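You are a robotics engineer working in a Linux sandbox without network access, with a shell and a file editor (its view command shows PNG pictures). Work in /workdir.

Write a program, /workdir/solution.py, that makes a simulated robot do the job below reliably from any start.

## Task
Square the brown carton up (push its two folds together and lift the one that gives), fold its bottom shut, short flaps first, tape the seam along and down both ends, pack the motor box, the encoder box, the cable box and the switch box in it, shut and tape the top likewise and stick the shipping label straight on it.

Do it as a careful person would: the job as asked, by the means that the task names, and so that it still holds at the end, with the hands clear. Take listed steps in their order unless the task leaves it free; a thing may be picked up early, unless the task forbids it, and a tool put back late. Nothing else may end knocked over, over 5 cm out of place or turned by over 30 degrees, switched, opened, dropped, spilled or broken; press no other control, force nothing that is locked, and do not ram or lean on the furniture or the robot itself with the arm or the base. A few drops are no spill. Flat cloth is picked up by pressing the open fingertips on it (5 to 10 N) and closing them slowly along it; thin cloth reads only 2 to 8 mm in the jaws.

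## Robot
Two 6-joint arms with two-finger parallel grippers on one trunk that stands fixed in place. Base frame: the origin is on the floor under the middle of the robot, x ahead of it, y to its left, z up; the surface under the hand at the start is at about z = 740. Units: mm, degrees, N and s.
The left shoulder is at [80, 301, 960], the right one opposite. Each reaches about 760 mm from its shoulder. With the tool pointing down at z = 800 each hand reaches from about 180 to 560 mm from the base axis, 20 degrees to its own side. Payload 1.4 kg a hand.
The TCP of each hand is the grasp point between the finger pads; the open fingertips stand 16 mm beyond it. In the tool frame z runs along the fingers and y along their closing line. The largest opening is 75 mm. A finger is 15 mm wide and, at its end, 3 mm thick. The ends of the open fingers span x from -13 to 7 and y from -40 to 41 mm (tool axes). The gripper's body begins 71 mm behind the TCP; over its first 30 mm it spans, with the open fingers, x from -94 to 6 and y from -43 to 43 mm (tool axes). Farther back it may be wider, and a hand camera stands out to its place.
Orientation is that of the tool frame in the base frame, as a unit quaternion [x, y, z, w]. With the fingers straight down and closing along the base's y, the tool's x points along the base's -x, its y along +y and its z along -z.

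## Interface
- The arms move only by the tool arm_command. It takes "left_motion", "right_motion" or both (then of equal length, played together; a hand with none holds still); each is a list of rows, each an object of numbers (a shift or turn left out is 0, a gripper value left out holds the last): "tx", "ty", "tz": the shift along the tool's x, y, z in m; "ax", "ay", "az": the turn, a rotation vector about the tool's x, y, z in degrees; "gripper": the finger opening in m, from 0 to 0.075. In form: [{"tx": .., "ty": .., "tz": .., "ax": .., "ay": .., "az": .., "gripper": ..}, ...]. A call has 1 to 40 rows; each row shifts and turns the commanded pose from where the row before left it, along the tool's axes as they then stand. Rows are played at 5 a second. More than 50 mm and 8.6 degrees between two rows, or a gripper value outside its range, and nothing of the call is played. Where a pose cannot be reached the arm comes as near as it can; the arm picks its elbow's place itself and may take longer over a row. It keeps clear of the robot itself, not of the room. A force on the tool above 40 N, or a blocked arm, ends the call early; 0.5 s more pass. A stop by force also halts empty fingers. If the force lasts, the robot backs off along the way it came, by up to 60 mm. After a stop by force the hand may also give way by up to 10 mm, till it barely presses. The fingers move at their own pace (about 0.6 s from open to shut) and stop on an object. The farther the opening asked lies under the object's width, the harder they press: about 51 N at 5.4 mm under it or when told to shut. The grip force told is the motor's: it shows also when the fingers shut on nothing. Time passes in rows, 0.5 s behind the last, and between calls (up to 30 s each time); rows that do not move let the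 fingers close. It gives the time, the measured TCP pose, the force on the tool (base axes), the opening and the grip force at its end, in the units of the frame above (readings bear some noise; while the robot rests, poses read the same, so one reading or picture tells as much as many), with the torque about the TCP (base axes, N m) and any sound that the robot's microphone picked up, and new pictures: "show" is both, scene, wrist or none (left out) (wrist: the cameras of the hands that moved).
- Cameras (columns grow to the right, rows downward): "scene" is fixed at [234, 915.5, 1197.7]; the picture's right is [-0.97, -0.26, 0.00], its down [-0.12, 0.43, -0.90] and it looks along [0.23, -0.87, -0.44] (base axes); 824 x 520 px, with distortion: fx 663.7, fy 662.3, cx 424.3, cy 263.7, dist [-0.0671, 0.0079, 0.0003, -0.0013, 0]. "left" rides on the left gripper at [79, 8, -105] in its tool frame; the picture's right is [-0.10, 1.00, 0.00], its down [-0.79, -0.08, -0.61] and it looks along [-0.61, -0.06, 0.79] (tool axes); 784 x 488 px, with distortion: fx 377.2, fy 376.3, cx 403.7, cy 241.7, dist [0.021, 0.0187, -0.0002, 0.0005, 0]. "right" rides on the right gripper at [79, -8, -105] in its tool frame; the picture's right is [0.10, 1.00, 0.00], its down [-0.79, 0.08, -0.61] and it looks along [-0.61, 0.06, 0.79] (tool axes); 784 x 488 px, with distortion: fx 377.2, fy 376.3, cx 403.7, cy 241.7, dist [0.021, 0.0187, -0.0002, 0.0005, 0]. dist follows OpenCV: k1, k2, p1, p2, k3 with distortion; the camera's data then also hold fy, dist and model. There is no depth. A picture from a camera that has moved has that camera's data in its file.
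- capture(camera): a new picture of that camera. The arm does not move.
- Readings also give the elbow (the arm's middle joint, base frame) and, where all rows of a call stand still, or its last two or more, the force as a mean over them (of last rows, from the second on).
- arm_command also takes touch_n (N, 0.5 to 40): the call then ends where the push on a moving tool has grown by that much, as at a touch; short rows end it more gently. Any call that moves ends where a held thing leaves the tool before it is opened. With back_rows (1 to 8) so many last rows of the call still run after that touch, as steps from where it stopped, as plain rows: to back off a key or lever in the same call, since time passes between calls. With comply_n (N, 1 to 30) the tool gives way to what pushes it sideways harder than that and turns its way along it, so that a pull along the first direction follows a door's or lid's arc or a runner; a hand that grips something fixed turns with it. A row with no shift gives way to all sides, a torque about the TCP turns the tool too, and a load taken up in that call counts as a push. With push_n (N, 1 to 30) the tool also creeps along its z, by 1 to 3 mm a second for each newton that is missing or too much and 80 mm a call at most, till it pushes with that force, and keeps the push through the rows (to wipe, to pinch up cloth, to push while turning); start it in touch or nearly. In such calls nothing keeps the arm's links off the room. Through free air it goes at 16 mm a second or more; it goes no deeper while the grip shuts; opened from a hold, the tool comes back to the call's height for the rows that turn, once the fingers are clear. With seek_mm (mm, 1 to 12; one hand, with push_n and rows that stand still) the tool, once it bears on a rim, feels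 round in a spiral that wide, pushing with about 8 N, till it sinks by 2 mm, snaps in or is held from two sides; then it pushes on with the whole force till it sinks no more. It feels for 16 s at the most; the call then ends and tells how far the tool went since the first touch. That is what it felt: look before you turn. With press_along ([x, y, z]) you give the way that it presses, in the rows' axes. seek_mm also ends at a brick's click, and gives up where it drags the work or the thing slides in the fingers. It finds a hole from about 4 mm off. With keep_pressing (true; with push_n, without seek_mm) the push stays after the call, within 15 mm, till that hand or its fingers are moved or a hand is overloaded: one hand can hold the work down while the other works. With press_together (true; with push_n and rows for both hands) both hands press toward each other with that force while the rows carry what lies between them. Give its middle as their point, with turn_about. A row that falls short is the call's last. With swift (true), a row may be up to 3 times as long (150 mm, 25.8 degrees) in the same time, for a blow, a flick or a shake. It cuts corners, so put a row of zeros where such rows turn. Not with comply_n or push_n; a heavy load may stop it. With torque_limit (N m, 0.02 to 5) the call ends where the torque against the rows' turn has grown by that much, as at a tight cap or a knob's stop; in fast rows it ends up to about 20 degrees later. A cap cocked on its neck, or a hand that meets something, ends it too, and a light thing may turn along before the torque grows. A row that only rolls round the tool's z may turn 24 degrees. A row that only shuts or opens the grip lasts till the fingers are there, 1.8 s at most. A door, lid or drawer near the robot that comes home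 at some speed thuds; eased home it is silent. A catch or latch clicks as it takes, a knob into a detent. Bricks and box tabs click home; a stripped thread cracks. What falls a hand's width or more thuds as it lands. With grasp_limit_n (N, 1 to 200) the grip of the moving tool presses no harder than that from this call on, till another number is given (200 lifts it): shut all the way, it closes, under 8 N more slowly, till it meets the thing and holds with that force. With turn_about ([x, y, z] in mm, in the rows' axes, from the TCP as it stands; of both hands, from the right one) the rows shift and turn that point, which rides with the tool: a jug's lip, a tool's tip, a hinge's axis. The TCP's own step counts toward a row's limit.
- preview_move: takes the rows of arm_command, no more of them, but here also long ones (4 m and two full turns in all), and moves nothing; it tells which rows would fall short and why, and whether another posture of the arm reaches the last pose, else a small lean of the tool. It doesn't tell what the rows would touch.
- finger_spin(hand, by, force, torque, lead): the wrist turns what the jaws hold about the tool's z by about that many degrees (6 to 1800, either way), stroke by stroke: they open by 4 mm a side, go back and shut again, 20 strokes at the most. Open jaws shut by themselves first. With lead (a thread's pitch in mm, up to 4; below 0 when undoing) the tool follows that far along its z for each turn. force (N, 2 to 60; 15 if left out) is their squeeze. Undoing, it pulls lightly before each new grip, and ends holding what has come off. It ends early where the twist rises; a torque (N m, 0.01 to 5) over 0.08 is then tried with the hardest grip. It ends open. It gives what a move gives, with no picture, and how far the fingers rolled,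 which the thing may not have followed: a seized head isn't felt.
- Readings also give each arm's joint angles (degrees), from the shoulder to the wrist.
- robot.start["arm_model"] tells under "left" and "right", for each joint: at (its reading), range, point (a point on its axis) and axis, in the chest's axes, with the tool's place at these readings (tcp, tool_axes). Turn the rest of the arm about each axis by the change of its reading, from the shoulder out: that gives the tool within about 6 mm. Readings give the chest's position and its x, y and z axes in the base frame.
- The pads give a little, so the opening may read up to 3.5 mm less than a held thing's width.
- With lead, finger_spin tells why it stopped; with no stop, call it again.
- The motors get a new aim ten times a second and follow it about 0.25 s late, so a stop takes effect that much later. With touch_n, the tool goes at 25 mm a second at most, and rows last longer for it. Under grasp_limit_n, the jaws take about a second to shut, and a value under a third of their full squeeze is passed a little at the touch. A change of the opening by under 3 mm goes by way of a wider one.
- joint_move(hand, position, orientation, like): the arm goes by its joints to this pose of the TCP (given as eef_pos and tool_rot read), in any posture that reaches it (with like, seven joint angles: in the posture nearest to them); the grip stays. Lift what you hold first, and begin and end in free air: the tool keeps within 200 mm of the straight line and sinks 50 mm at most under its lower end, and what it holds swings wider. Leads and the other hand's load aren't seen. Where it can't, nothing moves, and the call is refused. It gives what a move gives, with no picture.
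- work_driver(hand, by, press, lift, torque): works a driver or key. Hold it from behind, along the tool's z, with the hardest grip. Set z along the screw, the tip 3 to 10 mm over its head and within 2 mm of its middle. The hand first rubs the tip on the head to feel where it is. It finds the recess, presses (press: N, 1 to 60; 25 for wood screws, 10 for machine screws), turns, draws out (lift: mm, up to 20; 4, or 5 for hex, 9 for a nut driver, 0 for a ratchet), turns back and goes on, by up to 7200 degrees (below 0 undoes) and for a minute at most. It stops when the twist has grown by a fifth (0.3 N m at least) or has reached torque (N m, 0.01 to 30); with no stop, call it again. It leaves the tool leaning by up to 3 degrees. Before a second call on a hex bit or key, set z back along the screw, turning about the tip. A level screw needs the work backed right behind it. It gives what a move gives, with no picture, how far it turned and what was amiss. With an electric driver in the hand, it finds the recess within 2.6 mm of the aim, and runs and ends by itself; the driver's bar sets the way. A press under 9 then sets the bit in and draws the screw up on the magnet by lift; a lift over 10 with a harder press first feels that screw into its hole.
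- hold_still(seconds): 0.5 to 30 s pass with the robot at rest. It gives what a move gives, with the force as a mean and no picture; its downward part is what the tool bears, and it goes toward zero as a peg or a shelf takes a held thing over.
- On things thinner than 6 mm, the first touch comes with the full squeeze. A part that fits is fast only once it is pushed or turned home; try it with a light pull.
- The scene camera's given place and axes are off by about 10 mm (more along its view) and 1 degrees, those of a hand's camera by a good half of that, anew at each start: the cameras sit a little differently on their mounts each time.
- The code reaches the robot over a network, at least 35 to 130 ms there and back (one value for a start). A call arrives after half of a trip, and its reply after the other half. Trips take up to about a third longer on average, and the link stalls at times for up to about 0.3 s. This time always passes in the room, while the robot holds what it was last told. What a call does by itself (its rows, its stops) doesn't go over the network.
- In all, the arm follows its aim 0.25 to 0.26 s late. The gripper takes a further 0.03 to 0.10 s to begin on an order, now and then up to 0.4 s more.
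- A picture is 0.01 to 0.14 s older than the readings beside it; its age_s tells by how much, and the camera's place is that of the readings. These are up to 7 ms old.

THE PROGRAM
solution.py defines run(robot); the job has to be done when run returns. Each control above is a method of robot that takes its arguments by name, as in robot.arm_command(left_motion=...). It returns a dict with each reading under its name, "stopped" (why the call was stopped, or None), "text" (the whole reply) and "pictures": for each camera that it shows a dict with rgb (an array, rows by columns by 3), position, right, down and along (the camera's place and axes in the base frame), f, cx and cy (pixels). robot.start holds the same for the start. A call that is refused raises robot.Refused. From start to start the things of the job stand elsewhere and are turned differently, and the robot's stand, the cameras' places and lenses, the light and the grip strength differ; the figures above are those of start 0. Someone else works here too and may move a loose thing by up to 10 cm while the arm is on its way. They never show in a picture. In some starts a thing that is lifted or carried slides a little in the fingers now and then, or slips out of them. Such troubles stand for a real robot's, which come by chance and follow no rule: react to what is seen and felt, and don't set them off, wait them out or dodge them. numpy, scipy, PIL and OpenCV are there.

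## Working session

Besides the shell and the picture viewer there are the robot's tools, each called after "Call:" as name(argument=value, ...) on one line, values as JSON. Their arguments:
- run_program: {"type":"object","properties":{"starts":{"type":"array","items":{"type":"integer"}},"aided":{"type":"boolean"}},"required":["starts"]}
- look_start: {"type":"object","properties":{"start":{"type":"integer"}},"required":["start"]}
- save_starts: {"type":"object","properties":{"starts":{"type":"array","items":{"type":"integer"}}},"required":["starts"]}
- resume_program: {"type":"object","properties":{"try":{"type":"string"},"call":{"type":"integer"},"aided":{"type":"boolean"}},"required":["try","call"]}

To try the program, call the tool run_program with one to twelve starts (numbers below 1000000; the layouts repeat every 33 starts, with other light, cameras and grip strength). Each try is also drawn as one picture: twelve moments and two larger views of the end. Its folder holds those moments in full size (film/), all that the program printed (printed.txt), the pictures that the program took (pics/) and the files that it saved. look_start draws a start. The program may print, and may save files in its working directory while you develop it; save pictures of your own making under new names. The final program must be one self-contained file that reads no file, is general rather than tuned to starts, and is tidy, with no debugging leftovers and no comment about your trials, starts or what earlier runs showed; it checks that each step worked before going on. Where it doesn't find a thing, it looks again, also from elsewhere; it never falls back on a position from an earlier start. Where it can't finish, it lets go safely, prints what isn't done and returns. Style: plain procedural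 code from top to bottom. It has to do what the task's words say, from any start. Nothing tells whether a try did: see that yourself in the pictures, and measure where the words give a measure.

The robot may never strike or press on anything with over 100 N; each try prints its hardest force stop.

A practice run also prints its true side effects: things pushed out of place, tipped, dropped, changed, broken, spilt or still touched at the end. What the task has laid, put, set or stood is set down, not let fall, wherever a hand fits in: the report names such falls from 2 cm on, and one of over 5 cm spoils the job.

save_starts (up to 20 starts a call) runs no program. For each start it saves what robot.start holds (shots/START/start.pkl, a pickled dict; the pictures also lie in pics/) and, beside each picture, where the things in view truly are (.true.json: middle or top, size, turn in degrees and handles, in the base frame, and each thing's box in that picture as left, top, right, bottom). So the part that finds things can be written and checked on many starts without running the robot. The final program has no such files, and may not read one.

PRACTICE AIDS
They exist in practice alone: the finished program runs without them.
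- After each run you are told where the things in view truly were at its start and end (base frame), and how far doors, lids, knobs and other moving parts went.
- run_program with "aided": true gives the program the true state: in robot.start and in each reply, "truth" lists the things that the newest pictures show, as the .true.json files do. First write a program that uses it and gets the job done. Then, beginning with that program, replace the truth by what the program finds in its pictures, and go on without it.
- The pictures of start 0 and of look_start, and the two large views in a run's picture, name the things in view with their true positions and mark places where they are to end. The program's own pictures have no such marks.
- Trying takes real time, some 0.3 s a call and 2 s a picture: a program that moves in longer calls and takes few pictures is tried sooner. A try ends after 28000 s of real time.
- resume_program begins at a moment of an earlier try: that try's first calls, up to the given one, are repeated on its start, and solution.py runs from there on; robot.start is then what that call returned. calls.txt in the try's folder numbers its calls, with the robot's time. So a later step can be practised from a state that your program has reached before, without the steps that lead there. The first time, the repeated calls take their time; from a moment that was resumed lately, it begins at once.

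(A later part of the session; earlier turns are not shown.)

Call:
run_program(starts=[1,3,5,7,8,9,10,11,12,14,15,17], aided=true)

```text
start 1: the program ran to its end; ended at 44 s after 39 calls; force stops 0; side effects: none; picture: runs/099_start1/film.png
truly, at the start (base frame, mm): brown carton middle [287.0, -39.0, 742.0], turned -91.0 degrees; motor box middle [211.0, 176.0, 760.0], turned 66.0 degrees; brown carton inside top [243.0, -38.0, 828.0], turned -91.0 degrees; encoder box middle [404.0, 232.0, 757.0], turned 84.0 degrees; cable box middle [517.0, 330.0, 754.0], turned 125.0 degrees; switch box middle [523.0, 217.0, 755.0], turned 58.0 degrees; shipping label middle [656.0, -417.0, 815.0], turned -118.0 degrees; tennis ball middle [289.0, 427.0, 777.0], turned -127.0 degrees; white dish middle [289.0, 427.0, 751.0], turned -127.0 degrees; brown carton left wall middle [288.0, -3.0, 749.0], turned to 2.0 degrees (shut 90.0, open 0.0); brown carton left bottom flap middle [198.0, -2.0, 749.0], turned to 0.0 degrees (shut 90.0, open 0.0); brown carton front bottom flap middle [193.0, -37.0, 742.0], turned to 0.0 degrees (shut 90.0, open 0.0); brown carton left top flap middle [378.0, -5.0, 749.0], turned to 0.0 degrees (shut 90.0, open 0.0); brown carton front top flap middle [381.0, -40.0, 742.0], turned to 0.0 degrees (shut 90.0, open 0.0); brown carton back wall middle [284.0, -208.0, 752.0], turned to 178.0 degrees (shut 90.0, open 0.0); brown carton back bottom flap middle [190.0, -207.0, 752.0], turned to 0.0 degrees (shut 90.0, open 0.0)
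truly, at the end (base frame, mm): brown carton middle [287.0, -39.0, 742.0], turned -91.0 degrees; motor box middle [211.0, 176.0, 760.0], turned 66.0 degrees; brown carton inside top [243.0, -38.0, 828.0], turned -91.0 degrees; encoder box middle [404.0, 232.0, 757.0], turned 84.0 degrees; cable box middle [517.0, 330.0, 754.0], turned 125.0 degrees; switch box middle [523.0, 217.0, 755.0], turned 58.0 degrees; shipping label middle [656.0, -417.0, 815.0], turned -118.0 degrees; tennis ball middle [289.0, 427.0, 777.0], turned -127.0 degrees; white dish middle [289.0, 427.0, 751.0], turned -127.0 degrees; red tape gun middle [398.0, -397.0, 769.0], turned -8.0 degrees; brown carton right wall middle [283.0, -244.0, 745.0], turned to 2.0 degrees (shut 90.0, open 0.0); brown carton right top flap middle [373.0, -245.0, 745.0], turned to -0.0 degrees (shut 90.0, open 0.0); brown carton back wall middle [284.0, -208.0, 752.0], turned to 178.0 degrees (shut 90.0, open 0.0); brown carton back top flap middle [378.0, -210.0, 752.0], turned to 0.0 degrees (shut 90.0, open 0.0); brown carton right bottom flap middle [193.0, -242.0, 745.0], turned to -0.0 degrees (shut 90.0, open 0.0); brown carton back bottom flap middle [190.0, -207.0, 752.0], turned to 0.0 degrees (shut 90.0, open 0.0)
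truly, parts that move: brown carton left wall turns from 90 (shut) to 0 (open) degrees: 2 at the start, 2 to 2 on the way, 2 at the end; brown carton left bottom flap turns from 90 (shut) to 0 (open) degrees: 0 at the start, 0 to 0 on the way, 0 at the end; brown carton front bottom flap turns from 90 (shut) to 0 (open) degrees: 0 at the start, 0 to 0 on the way, 0 at the end; brown carton left top flap turns from 90 (shut) to 0 (open) degrees: 0 at the start, 0 to 0 on the way, 0 at the end; brown carton front top flap turns from 90 (shut) to 0 (open) degrees: 0 at the start, 0 to 0 on the way, 0 at the end; brown carton back wall turns from 90 (shut) to 0 (open) degrees: 178 at the start, 178 to 178 on the way, 178 at the end; brown carton back bottom flap turns from 90 (shut) to 0 (open) degrees: 0 at the start, 0 to 0 on the way, 0 at the end; brown carton right wall turns from 90 (shut) to 0 (open) degrees: 2 at the start, 2 to 2 on the way, 2 at the end
The carton is packed, taped and labelled.

start 3: the program ran to its end; ended at 45 s after 39 calls; force stops 0; side effects: none; picture: runs/099_start3/film.png
truly, at the start (base frame, mm): motor box middle [420.0, 379.0, 760.0], turned 95.0 degrees; brown carton inside top [204.0, 48.0, 828.0], turned -68.0 degrees; encoder box middle [419.0, 265.0, 757.0], turned -25.0 degrees; cable box middle [520.0, 133.0, 754.0], turned -61.0 degrees; switch box middle [588.0, 311.0, 755.0], turned -163.0 degrees; shipping label middle [641.0, -358.0, 815.0], turned -79.0 degrees; brown carton back wall middle [310.0, -92.0, 752.0], turned to 178.0 degrees (shut 90.0, open 0.0); brown carton back bottom flap middle [223.0, -127.0, 752.0], turned to 0.0 degrees (shut 90.0, open 0.0); brown carton right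 wall middle [323.0, -125.0, 745.0], turned to 2.0 degrees (shut 90.0, open 0.0); brown carton back top flap middle [397.0, -56.0, 752.0], turned to 0.0 degrees (shut 90.0, open 0.0); brown carton right bottom flap middle [240.0, -158.0, 745.0], turned to -0.0 degrees (shut 90.0, open 0.0); brown carton front bottom flap middle [158.0, 30.0, 742.0], turned to 0.0 degrees (shut 90.0, open 0.0); brown carton right top flap middle [406.0, -90.0, 745.0], turned to -0.0 degrees (shut 90.0, open 0.0); brown carton left wall middle [232.0, 98.0, 749.0], turned to 2.0 degrees (shut 90.0, open 0.0); brown carton left bottom flap middle [149.0, 64.0, 749.0], turned to 0.0 degrees (shut 90.0, open 0.0); brown carton left top flap middle [315.0, 132.0, 749.0], turned to 0.0 degrees (shut 90.0, open 0.0)
truly, at the end (base frame, mm): brown carton middle [245.0, 65.0, 742.0], turned -68.0 degrees; motor box middle [420.0, 379.0, 760.0], turned 95.0 degrees; brown carton inside top [204.0, 48.0, 828.0], turned -68.0 degrees; encoder box middle [419.0, 265.0, 757.0], turned -25.0 degrees; cable box middle [520.0, 133.0, 754.0], turned -61.0 degrees; switch box middle [588.0, 311.0, 755.0], turned -163.0 degrees; shipping label middle [641.0, -358.0, 815.0], turned -79.0 degrees; tennis ball middle [244.0, 375.0, 777.0], turned -72.0 degrees; red tape gun middle [343.0, -334.0, 769.0], turned -6.0 degrees; white dish middle [244.0, 375.0, 751.0], turned -72.0 degrees; brown carton right bottom flap middle [240.0, -158.0, 745.0], turned to -0.0 degrees (shut 90.0, open 0.0); brown carton left top flap middle [315.0, 132.0, 749.0], turned to 0.0 degrees (shut 90.0, open 0.0); label feeder middle [666.0, -354.0, 777.0], turned -79.0 degrees; brown carton right wall middle [323.0, -125.0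, 745.0], turned to 2.0 degrees (shut 90.0, open 0.0); brown carton back bottom flap middle [223.0, -127.0, 752.0], turned to 0.0 degrees (shut 90.0, open 0.0)
truly, parts that move: brown carton back wall turns from 90 (shut) to 0 (open) degrees: 178 at the start, 178 to 178 on the way, 178 at the end; brown carton back bottom flap turns from 90 (shut) to 0 (open) degrees: 0 at the start, 0 to 0 on the way, 0 at the end; brown carton right wall turns from 90 (shut) to 0 (open) degrees: 2 at the start, 2 to 2 on the way, 2 at the end; brown carton back top flap turns from 90 (shut) to 0 (open) degrees: 0 at the start, 0 to 0 on the way, 0 at the end; brown carton right bottom flap turns from 90 (shut) to 0 (open) degrees: -0 at the start, -0 to -0 on the way, -0 at the end; brown carton front bottom flap turns from 90 (shut) to 0 (open) degrees: 0 at the start, 0 to 0 on the way, 0 at the end; brown carton right top flap turns from 90 (shut) to 0 (open) degrees: -0 at the start, -0 to -0 on the way, -0 at the end; brown carton left wall turns from 90 (shut) to 0 (open) degrees: 2 at the start, 2 to 2 on the way, 2 at the end
The carton is packed, taped and labelled.

start 5: the program ran to its end; ended at 44 s after 39 calls; force stops 0; side effects: none; picture: runs/099_start5/film.png
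truly, at the start (base frame, mm): brown carton middle [403.0, -39.0, 742.0], turned -89.0 degrees; motor box middle [368.0, 275.0, 760.0], turned -101.0 degrees; brown carton inside top [359.0, -40.0, 828.0], turned -89.0 degrees; encoder box middle [567.0, 377.0, 757.0], turned -148.0 degrees; cable box middle [331.0, 159.0, 754.0], turned 175.0 degrees; switch box middle [465.0, 256.0, 755.0], turned 105.0 degrees; shipping label middle [674.0, -455.0, 815.0], turned -65.0 degrees; brown carton front bottom flap middle [310.0, -41.0, 742.0], turned to 0.0 degrees (shut 90.0, open 0.0); brown carton left bottom flap middle [313.0, -6.0, 749.0], turned to 0.0 degrees (shut 90.0, open 0.0); brown carton back bottom flap middle [313.0, -211.0, 752.0], turned to 0.0 degrees (shut 90.0, open 0.0); brown carton left wall middle [403.0, -4.0, 749.0], turned to 2.0 degrees (shut 90.0, open 0.0); brown carton back wall middle [407.0, -209.0, 752.0], turned to 178.0 degrees (shut 90.0, open 0.0); brown carton right bottom flap middle [318.0, -246.0, 745.0], turned to -0.0 degrees (shut 90.0, open 0.0); tennis ball middle [409.0, 405.0, 777.0], turned -94.0 degrees; brown carton right wall middle [408.0, -244.0, 745.0], turned to 2.0 degrees (shut 90.0, open 0.0); brown carton front top flap middle [497.0, -37.0, 742.0], turned to 0.0 degrees (shut 90.0, open 0.0)
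truly, at the end (base frame, mm): brown carton middle [403.0, -39.0, 742.0], turned -89.0 degrees; motor box middle [368.0, 275.0, 760.0], turned -101.0 degrees; brown carton inside top [359.0, -40.0, 828.0], turned -89.0 degrees; encoder box middle [567.0, 377.0, 757.0], turned -148.0 degrees; cable box middle [331.0, 159.0, 754.0], turned 175.0 degrees; switch box middle [465.0, 256.0, 755.0], turned 105.0 degrees; shipping label middle [674.0, -455.0, 815.0], turned -65.0 degrees; tennis ball middle [409.0, 405.0, 777.0], turned -94.0 degrees; red tape gun middle [422.0, -445.0, 769.0], turned 12.0 degrees; white dish middle [409.0, 405.0, 751.0], turned -94.0 degrees; brown carton right bottom flap middle [318.0, -246.0, 745.0], turned to -0.0 degrees (shut 90.0, open 0.0); brown carton right wall middle [408.0, -244.0, 745.0], turned to 2.0 degrees (shut 90.0, open 0.0); brown carton back bottom flap middle [313.0, -211.0, 752.0], turned to 0.0 degrees (shut 90.0, open 0.0); brown carton back wall middle [407.0, -209.0, 752.0], turned to 178.0 degrees (shut 90.0, open 0.0); brown carton right top flap middle [498.0, -242.0, 745.0], turned to -0.0 degrees (shut 90.0, open 0.0); brown carton back top flap middle [501.0, -207.0, 752.0], turned to 0.0 degrees (shut 90.0, open 0.0)
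truly, parts that move: brown carton front bottom flap turns from 90 (shut) to 0 (open) degrees: 0 at the start, 0 to 0 on the way, 0 at the end; brown carton left bottom flap turns from 90 (shut) to 0 (open) degrees: 0 at the start, 0 to 0 on the way, 0 at the end; brown carton back bottom flap turns from 90 (shut) to 0 (open) degrees: 0 at the start, 0 to 0 on the way, 0 at the end; brown carton left wall turns from 90 (shut) to 0 (open) degrees: 2 at the start, 2 to 2 on the way, 2 at the end; brown carton back wall turns from 90 (shut) to 0 (open) degrees: 178 at the start, 178 to 178 on the way, 178 at the end; brown carton right bottom flap turns from 90 (shut) to 0 (open) degrees: -0 at the start, -0 to -0 on the way, -0 at the end; brown carton right wall turns from 90 (shut) to 0 (open) degrees: 2 at the start, 2 to 2 on the way, 2 at the end; brown carton front top flap turns from 90 (shut) to 0 (open) degrees: 0 at the start, 0 to 0 on the way, 0 at the end
The carton is packed, taped and labelled.

start 7: the program ran to its end; ended at 45 s after 39 calls; force stops 0; side effects: none; picture: runs/099_start7/film.png
truly, at the start (base frame, mm): brown carton middle [303.0, 120.0, 742.0], turned -71.0 degrees; motor box middle [347.0, 329.0, 760.0], turned -115.0 degrees; brown carton inside top [261.0, 106.0, 828.0], turned -71.0 degrees; encoder box middle [543.0, 27.0, 757.0], turned 178.0 degrees; cable box middle [538.0, 203.0, 754.0], turned -13.0 degrees; switch box middle [523.0, 314.0, 755.0], turned -103.0 degrees; shipping label middle [580.0, -300.0, 815.0], turned -120.0 degrees; brown carton back bottom flap middle [268.0, -71.0, 752.0], turned to 0.0 degrees (shut 90.0, open 0.0); brown carton back wall middle [357.0, -41.0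, 752.0], turned to 178.0 degrees (shut 90.0, open 0.0); brown carton right bottom flap middle [283.0, -103.0, 745.0], turned to -0.0 degrees (shut 90.0, open 0.0); brown carton front bottom flap middle [214.0, 90.0, 742.0], turned to 0.0 degrees (shut 90.0, open 0.0); brown carton right wall middle [369.0, -74.0, 745.0], turned to 2.0 degrees (shut 90.0, open 0.0); brown carton left bottom flap middle [206.0, 125.0, 749.0], turned to 0.0 degrees (shut 90.0, open 0.0); brown carton left wall middle [292.0, 154.0, 749.0], turned to 2.0 degrees (shut 90.0, open 0.0); brown carton back top flap middle [446.0, -11.0, 752.0], turned to 0.0 degrees (shut 90.0, open 0.0); brown carton right top flap middle [454.0, -45.0, 745.0], turned to -0.0 degrees (shut 90.0, open 0.0)
truly, at the end (base frame, mm): brown carton middle [303.0, 120.0, 742.0], turned -71.0 degrees; motor box middle [347.0, 329.0, 760.0], turned -115.0 degrees; brown carton inside top [261.0, 106.0, 828.0], turned -71.0 degrees; encoder box middle [543.0, 27.0, 757.0], turned 178.0 degrees; cable box middle [538.0, 203.0, 754.0], turned -13.0 degrees; switch box middle [523.0, 314.0, 755.0], turned -103.0 degrees; shipping label middle [580.0, -300.0, 815.0], turned -120.0 degrees; tennis ball middle [378.0, 534.0, 777.0], turned -56.0 degrees; white dish middle [378.0, 534.0, 751.0], turned -56.0 degrees; red tape gun middle [344.0, -356.0, 769.0], turned 10.0 degrees; label feeder middle [603.0, -313.0, 777.0], turned -120.0 degrees; brown carton left top flap middle [377.0, 182.0, 749.0], turned to 0.0 degrees (shut 90.0, open 0.0); brown carton left wall middle [292.0, 154.0, 749.0], turned to 2.0 degrees (shut 90.0, open 0.0); brown carton front top flap middle [392.0, 150.0, 742.0], turned to 0.0 degrees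 (shut 90.0, open 0.0)
truly, parts that move: brown carton back bottom flap turns from 90 (shut) to 0 (open) degrees: 0 at the start, 0 to 0 on the way, 0 at the end; brown carton back wall turns from 90 (shut) to 0 (open) degrees: 178 at the start, 178 to 178 on the way, 178 at the end; brown carton right bottom flap turns from 90 (shut) to 0 (open) degrees: -0 at the start, -0 to -0 on the way, -0 at the end; brown carton front bottom flap turns from 90 (shut) to 0 (open) degrees: 0 at the start, 0 to 0 on the way, 0 at the end; brown carton right wall turns from 90 (shut) to 0 (open) degrees: 2 at the start, 2 to 2 on the way, 2 at the end; brown carton left bottom flap turns from 90 (shut) to 0 (open) degrees: 0 at the start, 0 to 0 on the way, 0 at the end; brown carton left wall turns from 90 (shut) to 0 (open) degrees: 2 at the start, 2 to 2 on the way, 2 at the end; brown carton back top flap turns from 90 (shut) to 0 (open) degrees: 0 at the start, 0 to 0 on the way, 0 at the end
The carton is packed, taped and labelled.

start 8: the program ran to its end; ended at 47 s after 39 calls; force stops 0; side effects: none; picture: runs/099_start8/film.png
truly, at the start (base frame, mm): brown carton middle [430.0, 55.0, 742.0], turned -90.0 degrees; motor box middle [316.0, 315.0, 760.0], turned 42.0 degrees; brown carton inside top [385.0, 55.0, 828.0], turned -90.0 degrees; encoder box middle [464.0, 268.0, 757.0], turned 155.0 degrees; cable box middle [639.0, 77.0, 754.0], turned -105.0 degrees; switch box middle [702.0, 307.0, 755.0], turned 176.0 degrees; shipping label middle [625.0, -385.0, 815.0], turned -90.0 degrees; brown carton back bottom flap middle [336.0, -115.0, 752.0], turned to 0.0 degrees (shut 90.0, open 0.0); brown carton right bottom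 flap middle [340.0, -150.0, 745.0], turned to -0.0 degrees (shut 90.0, open 0.0); brown carton front bottom flap middle [336.0, 55.0, 742.0], turned to 0.0 degrees (shut 90.0, open 0.0); brown carton left bottom flap middle [340.0, 90.0, 749.0], turned to 0.0 degrees (shut 90.0, open 0.0); brown carton back wall middle [430.0, -115.0, 752.0], turned to 178.0 degrees (shut 90.0, open 0.0); tennis ball middle [360.0, 450.0, 777.0], turned -90.0 degrees; brown carton right wall middle [430.0, -150.0, 745.0], turned to 2.0 degrees (shut 90.0, open 0.0); brown carton left wall middle [430.0, 90.0, 749.0], turned to 2.0 degrees (shut 90.0, open 0.0); white dish middle [360.0, 450.0, 751.0], turned -90.0 degrees
truly, at the end (base frame, mm): brown carton middle [430.0, 55.0, 742.0], turned -90.0 degrees; motor box middle [316.0, 315.0, 760.0], turned 42.0 degrees; brown carton inside top [385.0, 55.0, 828.0], turned -90.0 degrees; encoder box middle [464.0, 268.0, 757.0], turned 155.0 degrees; cable box middle [639.0, 77.0, 754.0], turned -105.0 degrees; switch box middle [702.0, 307.0, 755.0], turned 176.0 degrees; shipping label middle [625.0, -385.0, 815.0], turned -90.0 degrees; tennis ball middle [360.0, 450.0, 777.0], turned -90.0 degrees; white dish middle [360.0, 450.0, 751.0], turned -90.0 degrees; red tape gun middle [394.0, -406.0, 769.0], turned 10.0 degrees; blue shorts middle [26.0, 593.0, 766.0], its own corners (two of the hem, then the upper outer ends) [[76.0, 578.0, 741.0], [-6.0, 548.0, 741.0], [-17.0, 605.0, 761.0], [-9.0, 624.0, 741.0]], the middle of its top edge [-56.0, 573.0, 759.0], 28% lying open; label feeder middle [651.0, -385.0, 777.0], turned -90.0 degrees; brown carton right bottom flap middle [340.0, -150.0, 745.0], turned to -0.0 degrees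 (shut 90.0, open 0.0); brown carton right wall middle [430.0, -150.0, 745.0], turned to 2.0 degrees (shut 90.0, open 0.0); brown carton back bottom flap middle [336.0, -115.0, 752.0], turned to 0.0 degrees (shut 90.0, open 0.0)
truly, parts that move: brown carton back bottom flap turns from 90 (shut) to 0 (open) degrees: 0 at the start, 0 to 0 on the way, 0 at the end; brown carton right bottom flap turns from 90 (shut) to 0 (open) degrees: -0 at the start, -0 to -0 on the way, -0 at the end; brown carton front bottom flap turns from 90 (shut) to 0 (open) degrees: 0 at the start, 0 to 0 on the way, 0 at the end; brown carton left bottom flap turns from 90 (shut) to 0 (open) degrees: 0 at the start, 0 to 0 on the way, 0 at the end; brown carton back wall turns from 90 (shut) to 0 (open) degrees: 178 at the start, 178 to 178 on the way, 178 at the end; brown carton right wall turns from 90 (shut) to 0 (open) degrees: 2 at the start, 2 to 2 on the way, 2 at the end; brown carton left wall turns from 90 (shut) to 0 (open) degrees: 2 at the start, 2 to 2 on the way, 2 at the end; brown carton right top flap turns from 90 (shut) to 0 (open) degrees: -0 at the start, -0 to -0 on the way, -0 at the end
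The carton is packed, taped and labelled.

start 9: the program ran to its end; ended at 46 s after 39 calls; force stops 0; side effects: none; picture: runs/099_start9/film.png
truly, at the start (base frame, mm): brown carton middle [374.0, 89.0, 742.0], turned -96.0 degrees; motor box middle [288.0, 292.0, 760.0], turned 92.0 degrees; brown carton inside top [330.0, 94.0, 828.0], turned -96.0 degrees; encoder box middle [528.0, 293.0, 757.0], turned 171.0 degrees; cable box middle [389.0, 352.0, 754.0], turned 86.0 degrees; switch box middle [692.0, 279.0, 755.0], turned 5.0 degrees; shipping label middle [726.0, -396.0, 815.0], turned -63.0 degrees; brown carton back bottom flap middle [262.0, -69.0, 752.0], turned to 0.0 degrees (shut 90.0, open 0.0); brown carton back wall middle [355.0, -80.0, 752.0], turned to 178.0 degrees (shut 90.0, open 0.0); brown carton right bottom flap middle [262.0, -104.0, 745.0], turned to -0.0 degrees (shut 90.0, open 0.0); brown carton right wall middle [351.0, -115.0, 745.0], turned to 2.0 degrees (shut 90.0, open 0.0); brown carton left bottom flap middle [289.0, 134.0, 749.0], turned to 0.0 degrees (shut 90.0, open 0.0); brown carton front bottom flap middle [281.0, 100.0, 742.0], turned to 0.0 degrees (shut 90.0, open 0.0); brown carton left wall middle [378.0, 124.0, 749.0], turned to 2.0 degrees (shut 90.0, open 0.0); brown carton back top flap middle [448.0, -90.0, 752.0], turned to 0.0 degrees (shut 90.0, open 0.0); brown carton right top flap middle [441.0, -125.0, 745.0], turned to -0.0 degrees (shut 90.0, open 0.0)
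truly, at the end (base frame, mm): brown carton middle [374.0, 89.0, 742.0], turned -96.0 degrees; motor box middle [288.0, 292.0, 760.0], turned 92.0 degrees; brown carton inside top [330.0, 94.0, 828.0], turned -96.0 degrees; encoder box middle [528.0, 293.0, 757.0], turned 171.0 degrees; cable box middle [389.0, 352.0, 754.0], turned 86.0 degrees; switch box middle [692.0, 279.0, 755.0], turned 5.0 degrees; shipping label middle [726.0, -396.0, 815.0], turned -63.0 degrees; tennis ball middle [400.0, 494.0, 777.0], turned -92.0 degrees; white dish middle [400.0, 494.0, 751.0], turned -92.0 degrees; red tape gun middle [460.0, -399.0, 769.0], turned 9.0 degrees; blue shorts middle [26.0, 593.0, 766.0], its own corners (two of the hem, then the upper outer ends) [[76.0, 578.0, 741.0], [-6.0, 548.0, 741.0], [-17.0, 605.0, 761.0], [-9.0, 624.0, 741.0]], the middle of its top edge [-56.0, 573.0, 759.0], 28% lying open; brown carton left bottom flap middle [289.0, 134.0, 749.0], turned to 0.0 degrees (shut 90.0, open 0.0); brown carton right wall middle [351.0, -115.0, 745.0], turned to 2.0 degrees (shut 90.0, open 0.0); brown carton left wall middle [378.0, 124.0, 749.0], turned to 2.0 degrees (shut 90.0, open 0.0); brown carton right top flap middle [441.0, -125.0, 745.0], turned to -0.0 degrees (shut 90.0, open 0.0); brown carton right bottom flap middle [262.0, -104.0, 745.0], turned to -0.0 degrees (shut 90.0, open 0.0)
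truly, parts that move: brown carton back bottom flap turns from 90 (shut) to 0 (open) degrees: 0 at the start, 0 to 0 on the way, 0 at the end; brown carton back wall turns from 90 (shut) to 0 (open) degrees: 178 at the start, 178 to 178 on the way, 178 at the end; brown carton right bottom flap turns from 90 (shut) to 0 (open) degrees: -0 at the start, -0 to -0 on the way, -0 at the end; brown carton right wall turns from 90 (shut) to 0 (open) degrees: 2 at the start, 2 to 2 on the way, 2 at the end; brown carton left bottom flap turns from 90 (shut) to 0 (open) degrees: 0 at the start, 0 to 0 on the way, 0 at the end; brown carton front bottom flap turns from 90 (shut) to 0 (open) degrees: 0 at the start, 0 to 0 on the way, 0 at the end; brown carton left wall turns from 90 (shut) to 0 (open) degrees: 2 at the start, 2 to 2 on the way, 2 at the end; brown carton back top flap turns from 90 (shut) to 0 (open) degrees: 0 at the start, 0 to 0 on the way, 0 at the end
The carton is packed, taped and labelled.

start 10: the program ran to its end; ended at 48 s after 39 calls; force stops 0; side effects: none; picture: runs/099_start10/film.png
truly, at the start (base frame, mm): brown carton middle [375.0, 144.0, 742.0], turned -92.0 degrees; motor box middle [336.0, 328.0, 760.0], turned -4.0 degrees; brown carton inside top [330.0, 145.0, 828.0], turned -92.0 degrees; encoder box middle [614.0, 541.0, 757.0], turned 35.0 degrees; cable box middle [475.0, 400.0, 754.0], turned 12.0 degrees; switch box middle [581.0, 364.0, 755.0], turned 157.0 degrees; shipping label middle [669.0, -229.0, 815.0], turned -118.0 degrees; brown carton back bottom flap middle [276.0, -24.0, 752.0], turned to 0.0 degrees (shut 90.0, open 0.0); brown carton back wall middle [370.0, -26.0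, 752.0], turned to 178.0 degrees (shut 90.0, open 0.0); brown carton front bottom flap middle [281.0, 146.0, 742.0], turned to 0.0 degrees (shut 90.0, open 0.0); brown carton left bottom flap middle [286.0, 181.0, 749.0], turned to 0.0 degrees (shut 90.0, open 0.0); brown carton left wall middle [376.0, 179.0, 749.0], turned to 2.0 degrees (shut 90.0, open 0.0); brown carton back top flap middle [464.0, -29.0, 752.0], turned to 0.0 degrees (shut 90.0, open 0.0); brown carton front top flap middle [469.0, 141.0, 742.0], turned to 0.0 degrees (shut 90.0, open 0.0); brown carton left top flap middle [466.0, 176.0, 749.0], turned to 0.0 degrees (shut 90.0, open 0.0); red tape gun middle [399.0, -253.0, 769.0], turned 13.0 degrees
truly, at the end (base frame, mm): brown carton middle [375.0, 144.0, 742.0], turned -92.0 degrees; motor box middle [336.0, 328.0, 760.0], turned -4.0 degrees; brown carton inside top [330.0, 145.0, 828.0], turned -92.0 degrees; encoder box middle [614.0, 541.0, 757.0], turned 35.0 degrees; cable box middle [475.0, 400.0, 754.0], turned 12.0 degrees; switch box middle [581.0, 364.0, 755.0], turned 157.0 degrees; shipping label middle [669.0, -229.0, 815.0], turned -118.0 degrees; tennis ball middle [438.0, 580.0, 777.0], turned -119.0 degrees; white dish middle [438.0, 580.0, 751.0], turned -119.0 degrees; red tape gun middle [399.0, -253.0, 769.0], turned 13.0 degrees; brown carton left bottom flap middle [286.0, 181.0, 749.0], turned to 0.0 degrees (shut 90.0, open 0.0); brown carton left wall middle [376.0, 179.0, 749.0], turned to 2.0 degrees (shut 90.0, open 0.0); brown carton left top flap middle [466.0, 176.0, 749.0], turned to 0.0 degrees (shut 90.0, open 0.0); brown carton front bottom flap middle [281.0, 146.0, 742.0], turned to 0.0 degrees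 (shut 90.0, open 0.0); brown carton front top flap middle [469.0, 141.0, 742.0], turned to 0.0 degrees (shut 90.0, open 0.0)
truly, parts that move: brown carton back bottom flap turns from 90 (shut) to 0 (open) degrees: 0 at the start, 0 to 0 on the way, 0 at the end; brown carton back wall turns from 90 (shut) to 0 (open) degrees: 178 at the start, 178 to 178 on the way, 178 at the end; brown carton front bottom flap turns from 90 (shut) to 0 (open) degrees: 0 at the start, 0 to 0 on the way, 0 at the end; brown carton left bottom flap turns from 90 (shut) to 0 (open) degrees: 0 at the start, 0 to 0 on the way, 0 at the end; brown carton left wall turns from 90 (shut) to 0 (open) degrees: 2 at the start, 2 to 2 on the way, 2 at the end; brown carton back top flap turns from 90 (shut) to 0 (open) degrees: 0 at the start, 0 to 0 on the way, 0 at the end; brown carton front top flap turns from 90 (shut) to 0 (open) degrees: 0 at the start, 0 to 0 on the way, 0 at the end; brown carton left top flap turns from 90 (shut) to 0 (open) degrees: 0 at the start, 0 to 0 on the way, 0 at the end
The carton is packed, taped and labelled.

start 11: the program ran to its end; ended at 47 s after 39 calls; force stops 0; side effects: none; picture: runs/099_start11/film.png
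truly, at the start (base frame, mm): brown carton middle [430.0, 155.0, 742.0], turned -90.0 degrees; motor box middle [372.0, 340.0, 760.0], turned -24.0 degrees; brown carton inside top [385.0, 155.0, 828.0], turned -90.0 degrees; encoder box middle [679.0, 442.0, 757.0], turned -167.0 degrees; cable box middle [646.0, 346.0, 754.0], turned -10.0 degrees; switch box middle [500.0, 509.0, 755.0], turned -127.0 degrees; shipping label middle [625.0, -285.0, 815.0], turned -90.0 degrees; brown carton back bottom flap middle [336.0, -15.0, 752.0], turned to 0.0 degrees (shut 90.0, open 0.0); brown carton right bottom flap middle [340.0, -50.0, 745.0], turned to -0.0 degrees (shut 90.0, open 0.0); brown carton left bottom flap middle [340.0, 190.0, 749.0], turned to 0.0 degrees (shut 90.0, open 0.0); brown carton back wall middle [430.0, -15.0, 752.0], turned to 178.0 degrees (shut 90.0, open 0.0); brown carton front bottom flap middle [336.0, 155.0, 742.0], turned to 0.0 degrees (shut 90.0, open 0.0); brown carton left wall middle [430.0, 190.0, 749.0], turned to 2.0 degrees (shut 90.0, open 0.0); brown carton back top flap middle [524.0, -15.0, 752.0], turned to 0.0 degrees (shut 90.0, open 0.0); tennis ball middle [360.0, 550.0, 777.0], turned -90.0 degrees; white dish middle [360.0, 550.0, 751.0], turned -90.0 degrees
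truly, at the end (base frame, mm): brown carton middle [430.0, 155.0, 742.0], turned -90.0 degrees; motor box middle [372.0, 340.0, 760.0], turned -24.0 degrees; brown carton inside top [385.0, 155.0, 828.0], turned -90.0 degrees; encoder box middle [679.0, 442.0, 757.0], turned -167.0 degrees; cable box middle [646.0, 346.0, 754.0], turned -10.0 degrees; switch box middle [500.0, 509.0, 755.0], turned -127.0 degrees; shipping label middle [625.0, -285.0, 815.0], turned -90.0 degrees; tennis ball middle [360.0, 550.0, 777.0], turned -90.0 degrees; white dish middle [360.0, 550.0, 751.0], turned -90.0 degrees; red tape gun middle [394.0, -306.0, 769.0], turned 10.0 degrees; brown carton left bottom flap middle [340.0, 190.0, 749.0], turned to 0.0 degrees (shut 90.0, open 0.0); brown carton left wall middle [430.0, 190.0, 749.0], turned to 2.0 degrees (shut 90.0, open 0.0); brown carton front bottom flap middle [336.0, 155.0, 742.0], turned to 0.0 degrees (shut 90.0, open 0.0); brown carton left top flap middle [520.0, 190.0, 749.0], turned to 0.0 degrees (shut 90.0, open 0.0); label feeder middle [651.0, -285.0, 777.0], turned -90.0 degrees
truly, parts that move: brown carton back bottom flap turns from 90 (shut) to 0 (open) degrees: 0 at the start, 0 to 0 on the way, 0 at the end; brown carton right bottom flap turns from 90 (shut) to 0 (open) degrees: -0 at the start, -0 to -0 on the way, -0 at the end; brown carton left bottom flap turns from 90 (shut) to 0 (open) degrees: 0 at the start, 0 to 0 on the way, 0 at the end; brown carton back wall turns from 90 (shut) to 0 (open) degrees: 178 at the start, 178 to 178 on the way, 178 at the end; brown carton front bottom flap turns from 90 (shut) to 0 (open) degrees: 0 at the start, 0 to 0 on the way, 0 at the end; brown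 carton left wall turns from 90 (shut) to 0 (open) degrees: 2 at the start, 2 to 2 on the way, 2 at the end; brown carton back top flap turns from 90 (shut) to 0 (open) degrees: 0 at the start, 0 to 0 on the way, 0 at the end; brown carton left top flap turns from 90 (shut) to 0 (open) degrees: 0 at the start, 0 to 0 on the way, 0 at the end
The carton is packed, taped and labelled.

start 12: the program ran to its end; ended at 48 s after 39 calls; force stops 0; side effects: none; picture: runs/099_start12/film.png
truly, at the start (base frame, mm): brown carton middle [392.0, 64.0, 742.0], turned -90.0 degrees; motor box middle [233.0, 270.0, 760.0], turned 118.0 degrees; brown carton inside top [347.0, 64.0, 828.0], turned -90.0 degrees; encoder box middle [346.0, 307.0, 757.0], turned -133.0 degrees; cable box middle [630.0, 293.0, 754.0], turned -133.0 degrees; switch box middle [477.0, 247.0, 755.0], turned -26.0 degrees; shipping label middle [593.0, -336.0, 815.0], turned -89.0 degrees; brown carton back bottom flap middle [297.0, -105.0, 752.0], turned to 0.0 degrees (shut 90.0, open 0.0); brown carton right bottom flap middle [301.0, -141.0, 745.0], turned to -0.0 degrees (shut 90.0, open 0.0); brown carton left bottom flap middle [302.0, 100.0, 749.0], turned to 0.0 degrees (shut 90.0, open 0.0); brown carton front bottom flap middle [298.0, 64.0, 742.0], turned to 0.0 degrees (shut 90.0, open 0.0); brown carton back wall middle [391.0, -106.0, 752.0], turned to 178.0 degrees (shut 90.0, open 0.0); brown carton left wall middle [392.0, 99.0, 749.0], turned to 2.0 degrees (shut 90.0, open 0.0); brown carton right wall middle [390.0, -141.0, 745.0], turned to 2.0 degrees (shut 90.0, open 0.0); brown carton left top flap middle [482.0, 98.0, 749.0], turned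 to 0.0 degrees (shut 90.0, open 0.0); brown carton back top flap middle [485.0, -107.0, 752.0], turned to 0.0 degrees (shut 90.0, open 0.0)
truly, at the end (base frame, mm): brown carton middle [392.0, 64.0, 742.0], turned -90.0 degrees; motor box middle [233.0, 270.0, 760.0], turned 118.0 degrees; brown carton inside top [347.0, 64.0, 828.0], turned -90.0 degrees; encoder box middle [346.0, 307.0, 757.0], turned -133.0 degrees; cable box middle [630.0, 293.0, 754.0], turned -133.0 degrees; switch box middle [477.0, 247.0, 755.0], turned -26.0 degrees; shipping label middle [593.0, -336.0, 815.0], turned -89.0 degrees; tennis ball middle [300.0, 465.0, 777.0], turned -67.0 degrees; red tape gun middle [362.0, -387.0, 769.0], turned 12.0 degrees; white dish middle [300.0, 465.0, 751.0], turned -67.0 degrees; label feeder middle [619.0, -336.0, 777.0], turned -89.0 degrees; brown carton right bottom flap middle [301.0, -141.0, 745.0], turned to -0.0 degrees (shut 90.0, open 0.0); brown carton right wall middle [390.0, -141.0, 745.0], turned to 2.0 degrees (shut 90.0, open 0.0); blue shorts middle [-24.0, 593.0, 766.0], its own corners (two of the hem, then the upper outer ends) [[26.0, 578.0, 741.0], [-56.0, 548.0, 741.0], [-67.0, 605.0, 761.0], [-59.0, 624.0, 741.0]], the middle of its top edge [-106.0, 573.0, 759.0], 28% lying open; brown carton back bottom flap middle [297.0, -105.0, 752.0], turned to 0.0 degrees (shut 90.0, open 0.0); brown carton right top flap middle [480.0, -142.0, 745.0], turned to -0.0 degrees (shut 90.0, open 0.0)
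truly, parts that move: brown carton back bottom flap turns from 90 (shut) to 0 (open) degrees: 0 at the start, 0 to 0 on the way, 0 at the end; brown carton right bottom flap turns from 90 (shut) to 0 (open) degrees: -0 at the start, -0 to -0 on the way, -0 at the end; brown carton left bottom flap turns from 90 (shut) to 0 (open) degrees: 0 at the start, 0 to 0 on the way, 0 at the end; brown carton front bottom flap turns from 90 (shut) to 0 (open) degrees: 0 at the start, 0 to 0 on the way, 0 at the end; brown carton back wall turns from 90 (shut) to 0 (open) degrees: 178 at the start, 178 to 178 on the way, 178 at the end; brown carton left wall turns from 90 (shut) to 0 (open) degrees: 2 at the start, 2 to 2 on the way, 2 at the end; brown carton right wall turns from 90 (shut) to 0 (open) degrees: 2 at the start, 2 to 2 on the way, 2 at the end; brown carton left top flap turns from 90 (shut) to 0 (open) degrees: 0 at the start, 0 to 0 on the way, 0 at the end
The carton is packed, taped and labelled.

start 14: the program ran to its end; ended at 46 s after 39 calls; force stops 0; side effects: none; picture: runs/099_start14/film.png
truly, at the start (base frame, mm): brown carton middle [462.0, 21.0, 742.0], turned -102.0 degrees; motor box middle [308.0, 253.0, 760.0], turned 48.0 degrees; brown carton inside top [419.0, 30.0, 828.0], turned -102.0 degrees; encoder box middle [468.0, 280.0, 757.0], turned -88.0 degrees; cable box middle [578.0, 389.0, 754.0], turned 76.0 degrees; switch box middle [552.0, 245.0, 755.0], turned 76.0 degrees; shipping label middle [700.0, -355.0, 815.0], turned -90.0 degrees; brown carton back bottom flap middle [335.0, -126.0, 752.0], turned to 0.0 degrees (shut 90.0, open 0.0); tennis ball middle [347.0, 439.0, 777.0], turned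 -95.0 degrees; brown carton right bottom flap middle [332.0, -162.0, 745.0], turned to -0.0 degrees (shut 90.0, open 0.0); brown carton front bottom flap middle [370.0, 40.0, 742.0], turned to 0.0 degrees (shut 90.0, open 0.0); white dish middle [347.0, 439.0, 751.0], turned -95.0 degrees; brown carton left bottom flap middle [381.0, 73.0, 749.0], turned to 0.0 degrees (shut 90.0, open 0.0); brown carton back wall middle [427.0, -146.0, 752.0], turned to 178.0 degrees (shut 90.0, open 0.0); brown carton right wall middle [420.0, -180.0, 745.0], turned to 2.0 degrees (shut 90.0, open 0.0); brown carton left wall middle [469.0, 55.0, 749.0], turned to 2.0 degrees (shut 90.0, open 0.0)
truly, at the end (base frame, mm): brown carton middle [462.0, 21.0, 742.0], turned -102.0 degrees; motor box middle [308.0, 253.0, 760.0], turned 48.0 degrees; brown carton inside top [419.0, 30.0, 828.0], turned -102.0 degrees; encoder box middle [468.0, 280.0, 757.0], turned -88.0 degrees; cable box middle [578.0, 389.0, 754.0], turned 76.0 degrees; switch box middle [552.0, 245.0, 755.0], turned 76.0 degrees; shipping label middle [700.0, -355.0, 815.0], turned -90.0 degrees; tennis ball middle [347.0, 439.0, 777.0], turned -95.0 degrees; white dish middle [347.0, 439.0, 751.0], turned -95.0 degrees; red tape gun middle [453.0, -372.0, 769.0], turned 26.0 degrees; brown carton right wall middle [420.0, -180.0, 745.0], turned to 2.0 degrees (shut 90.0, open 0.0); brown carton right bottom flap middle [332.0, -162.0, 745.0], turned to -0.0 degrees (shut 90.0, open 0.0); brown carton right top flap middle [508.0, -199.0, 745.0], turned to -0.0 degrees (shut 90.0, open 0.0); brown carton back wall middle [427.0, -146.0, 752.0], turned to 178.0 degrees (shut 90.0, open 0.0); brown carton back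 bottom flap middle [335.0, -126.0, 752.0], turned to 0.0 degrees (shut 90.0, open 0.0); brown carton back top flap middle [519.0, -165.0, 752.0], turned to 0.0 degrees (shut 90.0, open 0.0)
truly, parts that move: brown carton back bottom flap turns from 90 (shut) to 0 (open) degrees: 0 at the start, 0 to 0 on the way, 0 at the end; brown carton right bottom flap turns from 90 (shut) to 0 (open) degrees: -0 at the start, -0 to -0 on the way, -0 at the end; brown carton front bottom flap turns from 90 (shut) to 0 (open) degrees: 0 at the start, 0 to 0 on the way, 0 at the end; brown carton left bottom flap turns from 90 (shut) to 0 (open) degrees: 0 at the start, 0 to 0 on the way, 0 at the end; brown carton back wall turns from 90 (shut) to 0 (open) degrees: 178 at the start, 178 to 178 on the way, 178 at the end; brown carton right wall turns from 90 (shut) to 0 (open) degrees: 2 at the start, 2 to 2 on the way, 2 at the end; brown carton left wall turns from 90 (shut) to 0 (open) degrees: 2 at the start, 2 to 2 on the way, 2 at the end; brown carton right top flap turns from 90 (shut) to 0 (open) degrees: -0 at the start, -0 to -0 on the way, -0 at the end
The carton is packed, taped and labelled.

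start 15: the program ran to its end; ended at 46 s after 39 calls; force stops 0; side effects: none; picture: runs/099_start15/film.png
truly, at the start (base frame, mm): brown carton middle [417.0, 80.0, 742.0], turned -96.0 degrees; motor box middle [267.0, 330.0, 760.0], turned 105.0 degrees; brown carton inside top [372.0, 84.0, 828.0], turned -96.0 degrees; encoder box middle [370.0, 295.0, 757.0], turned 80.0 degrees; cable box middle [698.0, 312.0, 754.0], turned -172.0 degrees; switch box middle [468.0, 389.0, 755.0], turned 143.0 degrees; shipping label middle [689.0, -316.0, 815.0], turned -117.0 degrees; brown carton back bottom flap middle [307.0, -81.0, 752.0], turned to 0.0 degrees (shut 90.0, open 0.0); brown carton right bottom flap middle [308.0, -116.0, 745.0], turned to -0.0 degrees (shut 90.0, open 0.0); brown carton front bottom flap middle [323.0, 89.0, 742.0], turned to 0.0 degrees (shut 90.0, open 0.0); brown carton back wall middle [400.0, -90.0, 752.0], turned to 178.0 degrees (shut 90.0, open 0.0); brown carton left bottom flap middle [331.0, 123.0, 749.0], turned to 0.0 degrees (shut 90.0, open 0.0); brown carton right wall middle [397.0, -125.0, 745.0], turned to 2.0 degrees (shut 90.0, open 0.0); tennis ball middle [281.0, 508.0, 777.0], turned -83.0 degrees; brown carton left wall middle [420.0, 114.0, 749.0], turned to 2.0 degrees (shut 90.0, open 0.0); white dish middle [281.0, 508.0, 751.0], turned -83.0 degrees
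truly, at the end (base frame, mm): brown carton middle [417.0, 80.0, 742.0], turned -96.0 degrees; motor box middle [267.0, 330.0, 760.0], turned 105.0 degrees; brown carton inside top [372.0, 84.0, 828.0], turned -96.0 degrees; encoder box middle [370.0, 295.0, 757.0], turned 80.0 degrees; cable box middle [698.0, 312.0, 754.0], turned -172.0 degrees; switch box middle [468.0, 389.0, 755.0], turned 143.0 degrees; shipping label middle [689.0, -316.0, 815.0], turned -117.0 degrees; tennis ball middle [281.0, 508.0, 777.0], turned -83.0 degrees; white dish middle [281.0, 508.0, 751.0], turned -83.0 degrees; red tape gun middle [370.0, -309.0, 769.0], turned 16.0 degrees; brown carton left bottom flap middle [331.0, 123.0, 749.0], turned to 0.0 degrees (shut 90.0, open 0.0); brown carton right wall middle [397.0, -125.0, 745.0], turned to 2.0 degrees (shut 90.0, open 0.0); brown carton right bottom flap middle [308.0, -116.0, 745.0], turned to -0.0 degrees (shut 90.0, open 0.0)
truly, parts that move: brown carton back bottom flap turns from 90 (shut) to 0 (open) degrees: 0 at the start, 0 to 0 on the way, 0 at the end; brown carton right bottom flap turns from 90 (shut) to 0 (open) degrees: -0 at the start, -0 to -0 on the way, -0 at the end; brown carton front bottom flap turns from 90 (shut) to 0 (open) degrees: 0 at the start, 0 to 0 on the way, 0 at the end; brown carton back wall turns from 90 (shut) to 0 (open) degrees: 178 at the start, 178 to 178 on the way, 178 at the end; brown carton left bottom flap turns from 90 (shut) to 0 (open) degrees: 0 at the start, 0 to 0 on the way, 0 at the end; brown carton right wall turns from 90 (shut) to 0 (open) degrees: 2 at the start, 2 to 2 on the way, 2 at the end; brown carton left wall turns from 90 (shut) to 0 (open) degrees: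 2 at the start, 2 to 2 on the way, 2 at the end; brown carton right top flap turns from 90 (shut) to 0 (open) degrees: -0 at the start, -0 to -0 on the way, -0 at the end
The carton is packed, taped and labelled.

start 17: the program ran to its end; ended at 56 s after 43 calls; force stops 0; side effects: none; picture: runs/099_start17/film.png
truly, at the start (base frame, mm): brown carton middle [270.0, 43.0, 742.0], turned -78.0 degrees; motor box middle [288.0, 220.0, 760.0], turned 5.0 degrees; brown carton inside top [226.0, 34.0, 828.0], turned -78.0 degrees; encoder box middle [421.0, 314.0, 757.0], turned -60.0 degrees; cable box middle [481.0, 41.0, 754.0], turned -8.0 degrees; switch box middle [537.0, 201.0, 755.0], turned 78.0 degrees; shipping label middle [546.0, -375.0, 815.0], turned -71.0 degrees; brown carton back wall middle [304.0, -124.0, 752.0], turned to 178.0 degrees (shut 90.0, open 0.0); brown carton back top flap middle [396.0, -105.0, 752.0], turned to 0.0 degrees (shut 90.0, open 0.0); brown carton back bottom flap middle [212.0, -143.0, 752.0], turned to 0.0 degrees (shut 90.0, open 0.0); brown carton front top flap middle [362.0, 61.0, 742.0], turned to 0.0 degrees (shut 90.0, open 0.0); tennis ball middle [279.0, 375.0, 777.0], turned -99.0 degrees; brown carton left wall middle [263.0, 77.0, 749.0], turned to 2.0 degrees (shut 90.0, open 0.0); brown carton left top flap middle [351.0, 95.0, 749.0], turned to 0.0 degrees (shut 90.0, open 0.0); brown carton front bottom flap middle [178.0, 24.0, 742.0], turned to 0.0 degrees (shut 90.0, open 0.0); brown carton left bottom flap middle [175.0, 59.0, 749.0], turned to 0.0 degrees (shut 90.0, open 0.0)
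truly, at the end (base frame, mm): brown carton middle [270.0, 43.0, 742.0], turned -78.0 degrees; motor box middle [288.0, 220.0, 760.0], turned 5.0 degrees; brown carton inside top [226.0, 34.0, 828.0], turned -78.0 degrees; encoder box middle [421.0, 314.0, 757.0], turned -60.0 degrees; cable box middle [481.0, 41.0, 754.0], turned -8.0 degrees; switch box middle [537.0, 201.0, 755.0], turned 78.0 degrees; shipping label middle [546.0, -375.0, 815.0], turned -71.0 degrees; tennis ball middle [279.0, 375.0, 777.0], turned -99.0 degrees; white dish middle [279.0, 375.0, 751.0], turned -99.0 degrees; red tape gun middle [304.0, -402.0, 769.0], turned 17.0 degrees; brown carton right bottom flap middle [223.0, -176.0, 745.0], turned to -0.0 degrees (shut 90.0, open 0.0); brown carton right wall middle [311.0, -158.0, 745.0], turned to 2.0 degrees (shut 90.0, open 0.0); brown carton back bottom flap middle [212.0, -143.0, 752.0], turned to 0.0 degrees (shut 90.0, open 0.0); label feeder middle [571.0, -366.0, 777.0], turned -71.0 degrees; brown carton back wall middle [304.0, -124.0, 752.0], turned to 178.0 degrees (shut 90.0, open 0.0); brown carton right top flap middle [399.0, -140.0, 745.0], turned to -0.0 degrees (shut 90.0, open 0.0)
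truly, parts that move: brown carton back wall turns from 90 (shut) to 0 (open) degrees: 178 at the start, 178 to 178 on the way, 178 at the end; brown carton back top flap turns from 90 (shut) to 0 (open) degrees: 0 at the start, 0 to 0 on the way, 0 at the end; brown carton back bottom flap turns from 90 (shut) to 0 (open) degrees: 0 at the start, 0 to 0 on the way, 0 at the end; brown carton front top flap turns from 90 (shut) to 0 (open) degrees: 0 at the start, 0 to 0 on the way, 0 at the end; brown carton left wall turns from 90 (shut) to 0 (open) degrees: 2 at the start, 2 to 2 on the way, 2 at the end; brown carton left top flap turns from 90 (shut) to 0 (open) degrees: 0 at the start, 0 to 0 on the way, 0 at the end; brown carton front bottom flap turns from 90 (shut) to 0 (open) degrees: 0 at the start, 0 to 0 on the way, 0 at the end; brown carton left bottom flap turns from 90 (shut) to 0 (open) degrees: 0 at the start, 0 to 0 on the way, 0 at the end
The carton is packed, taped and labelled.
```

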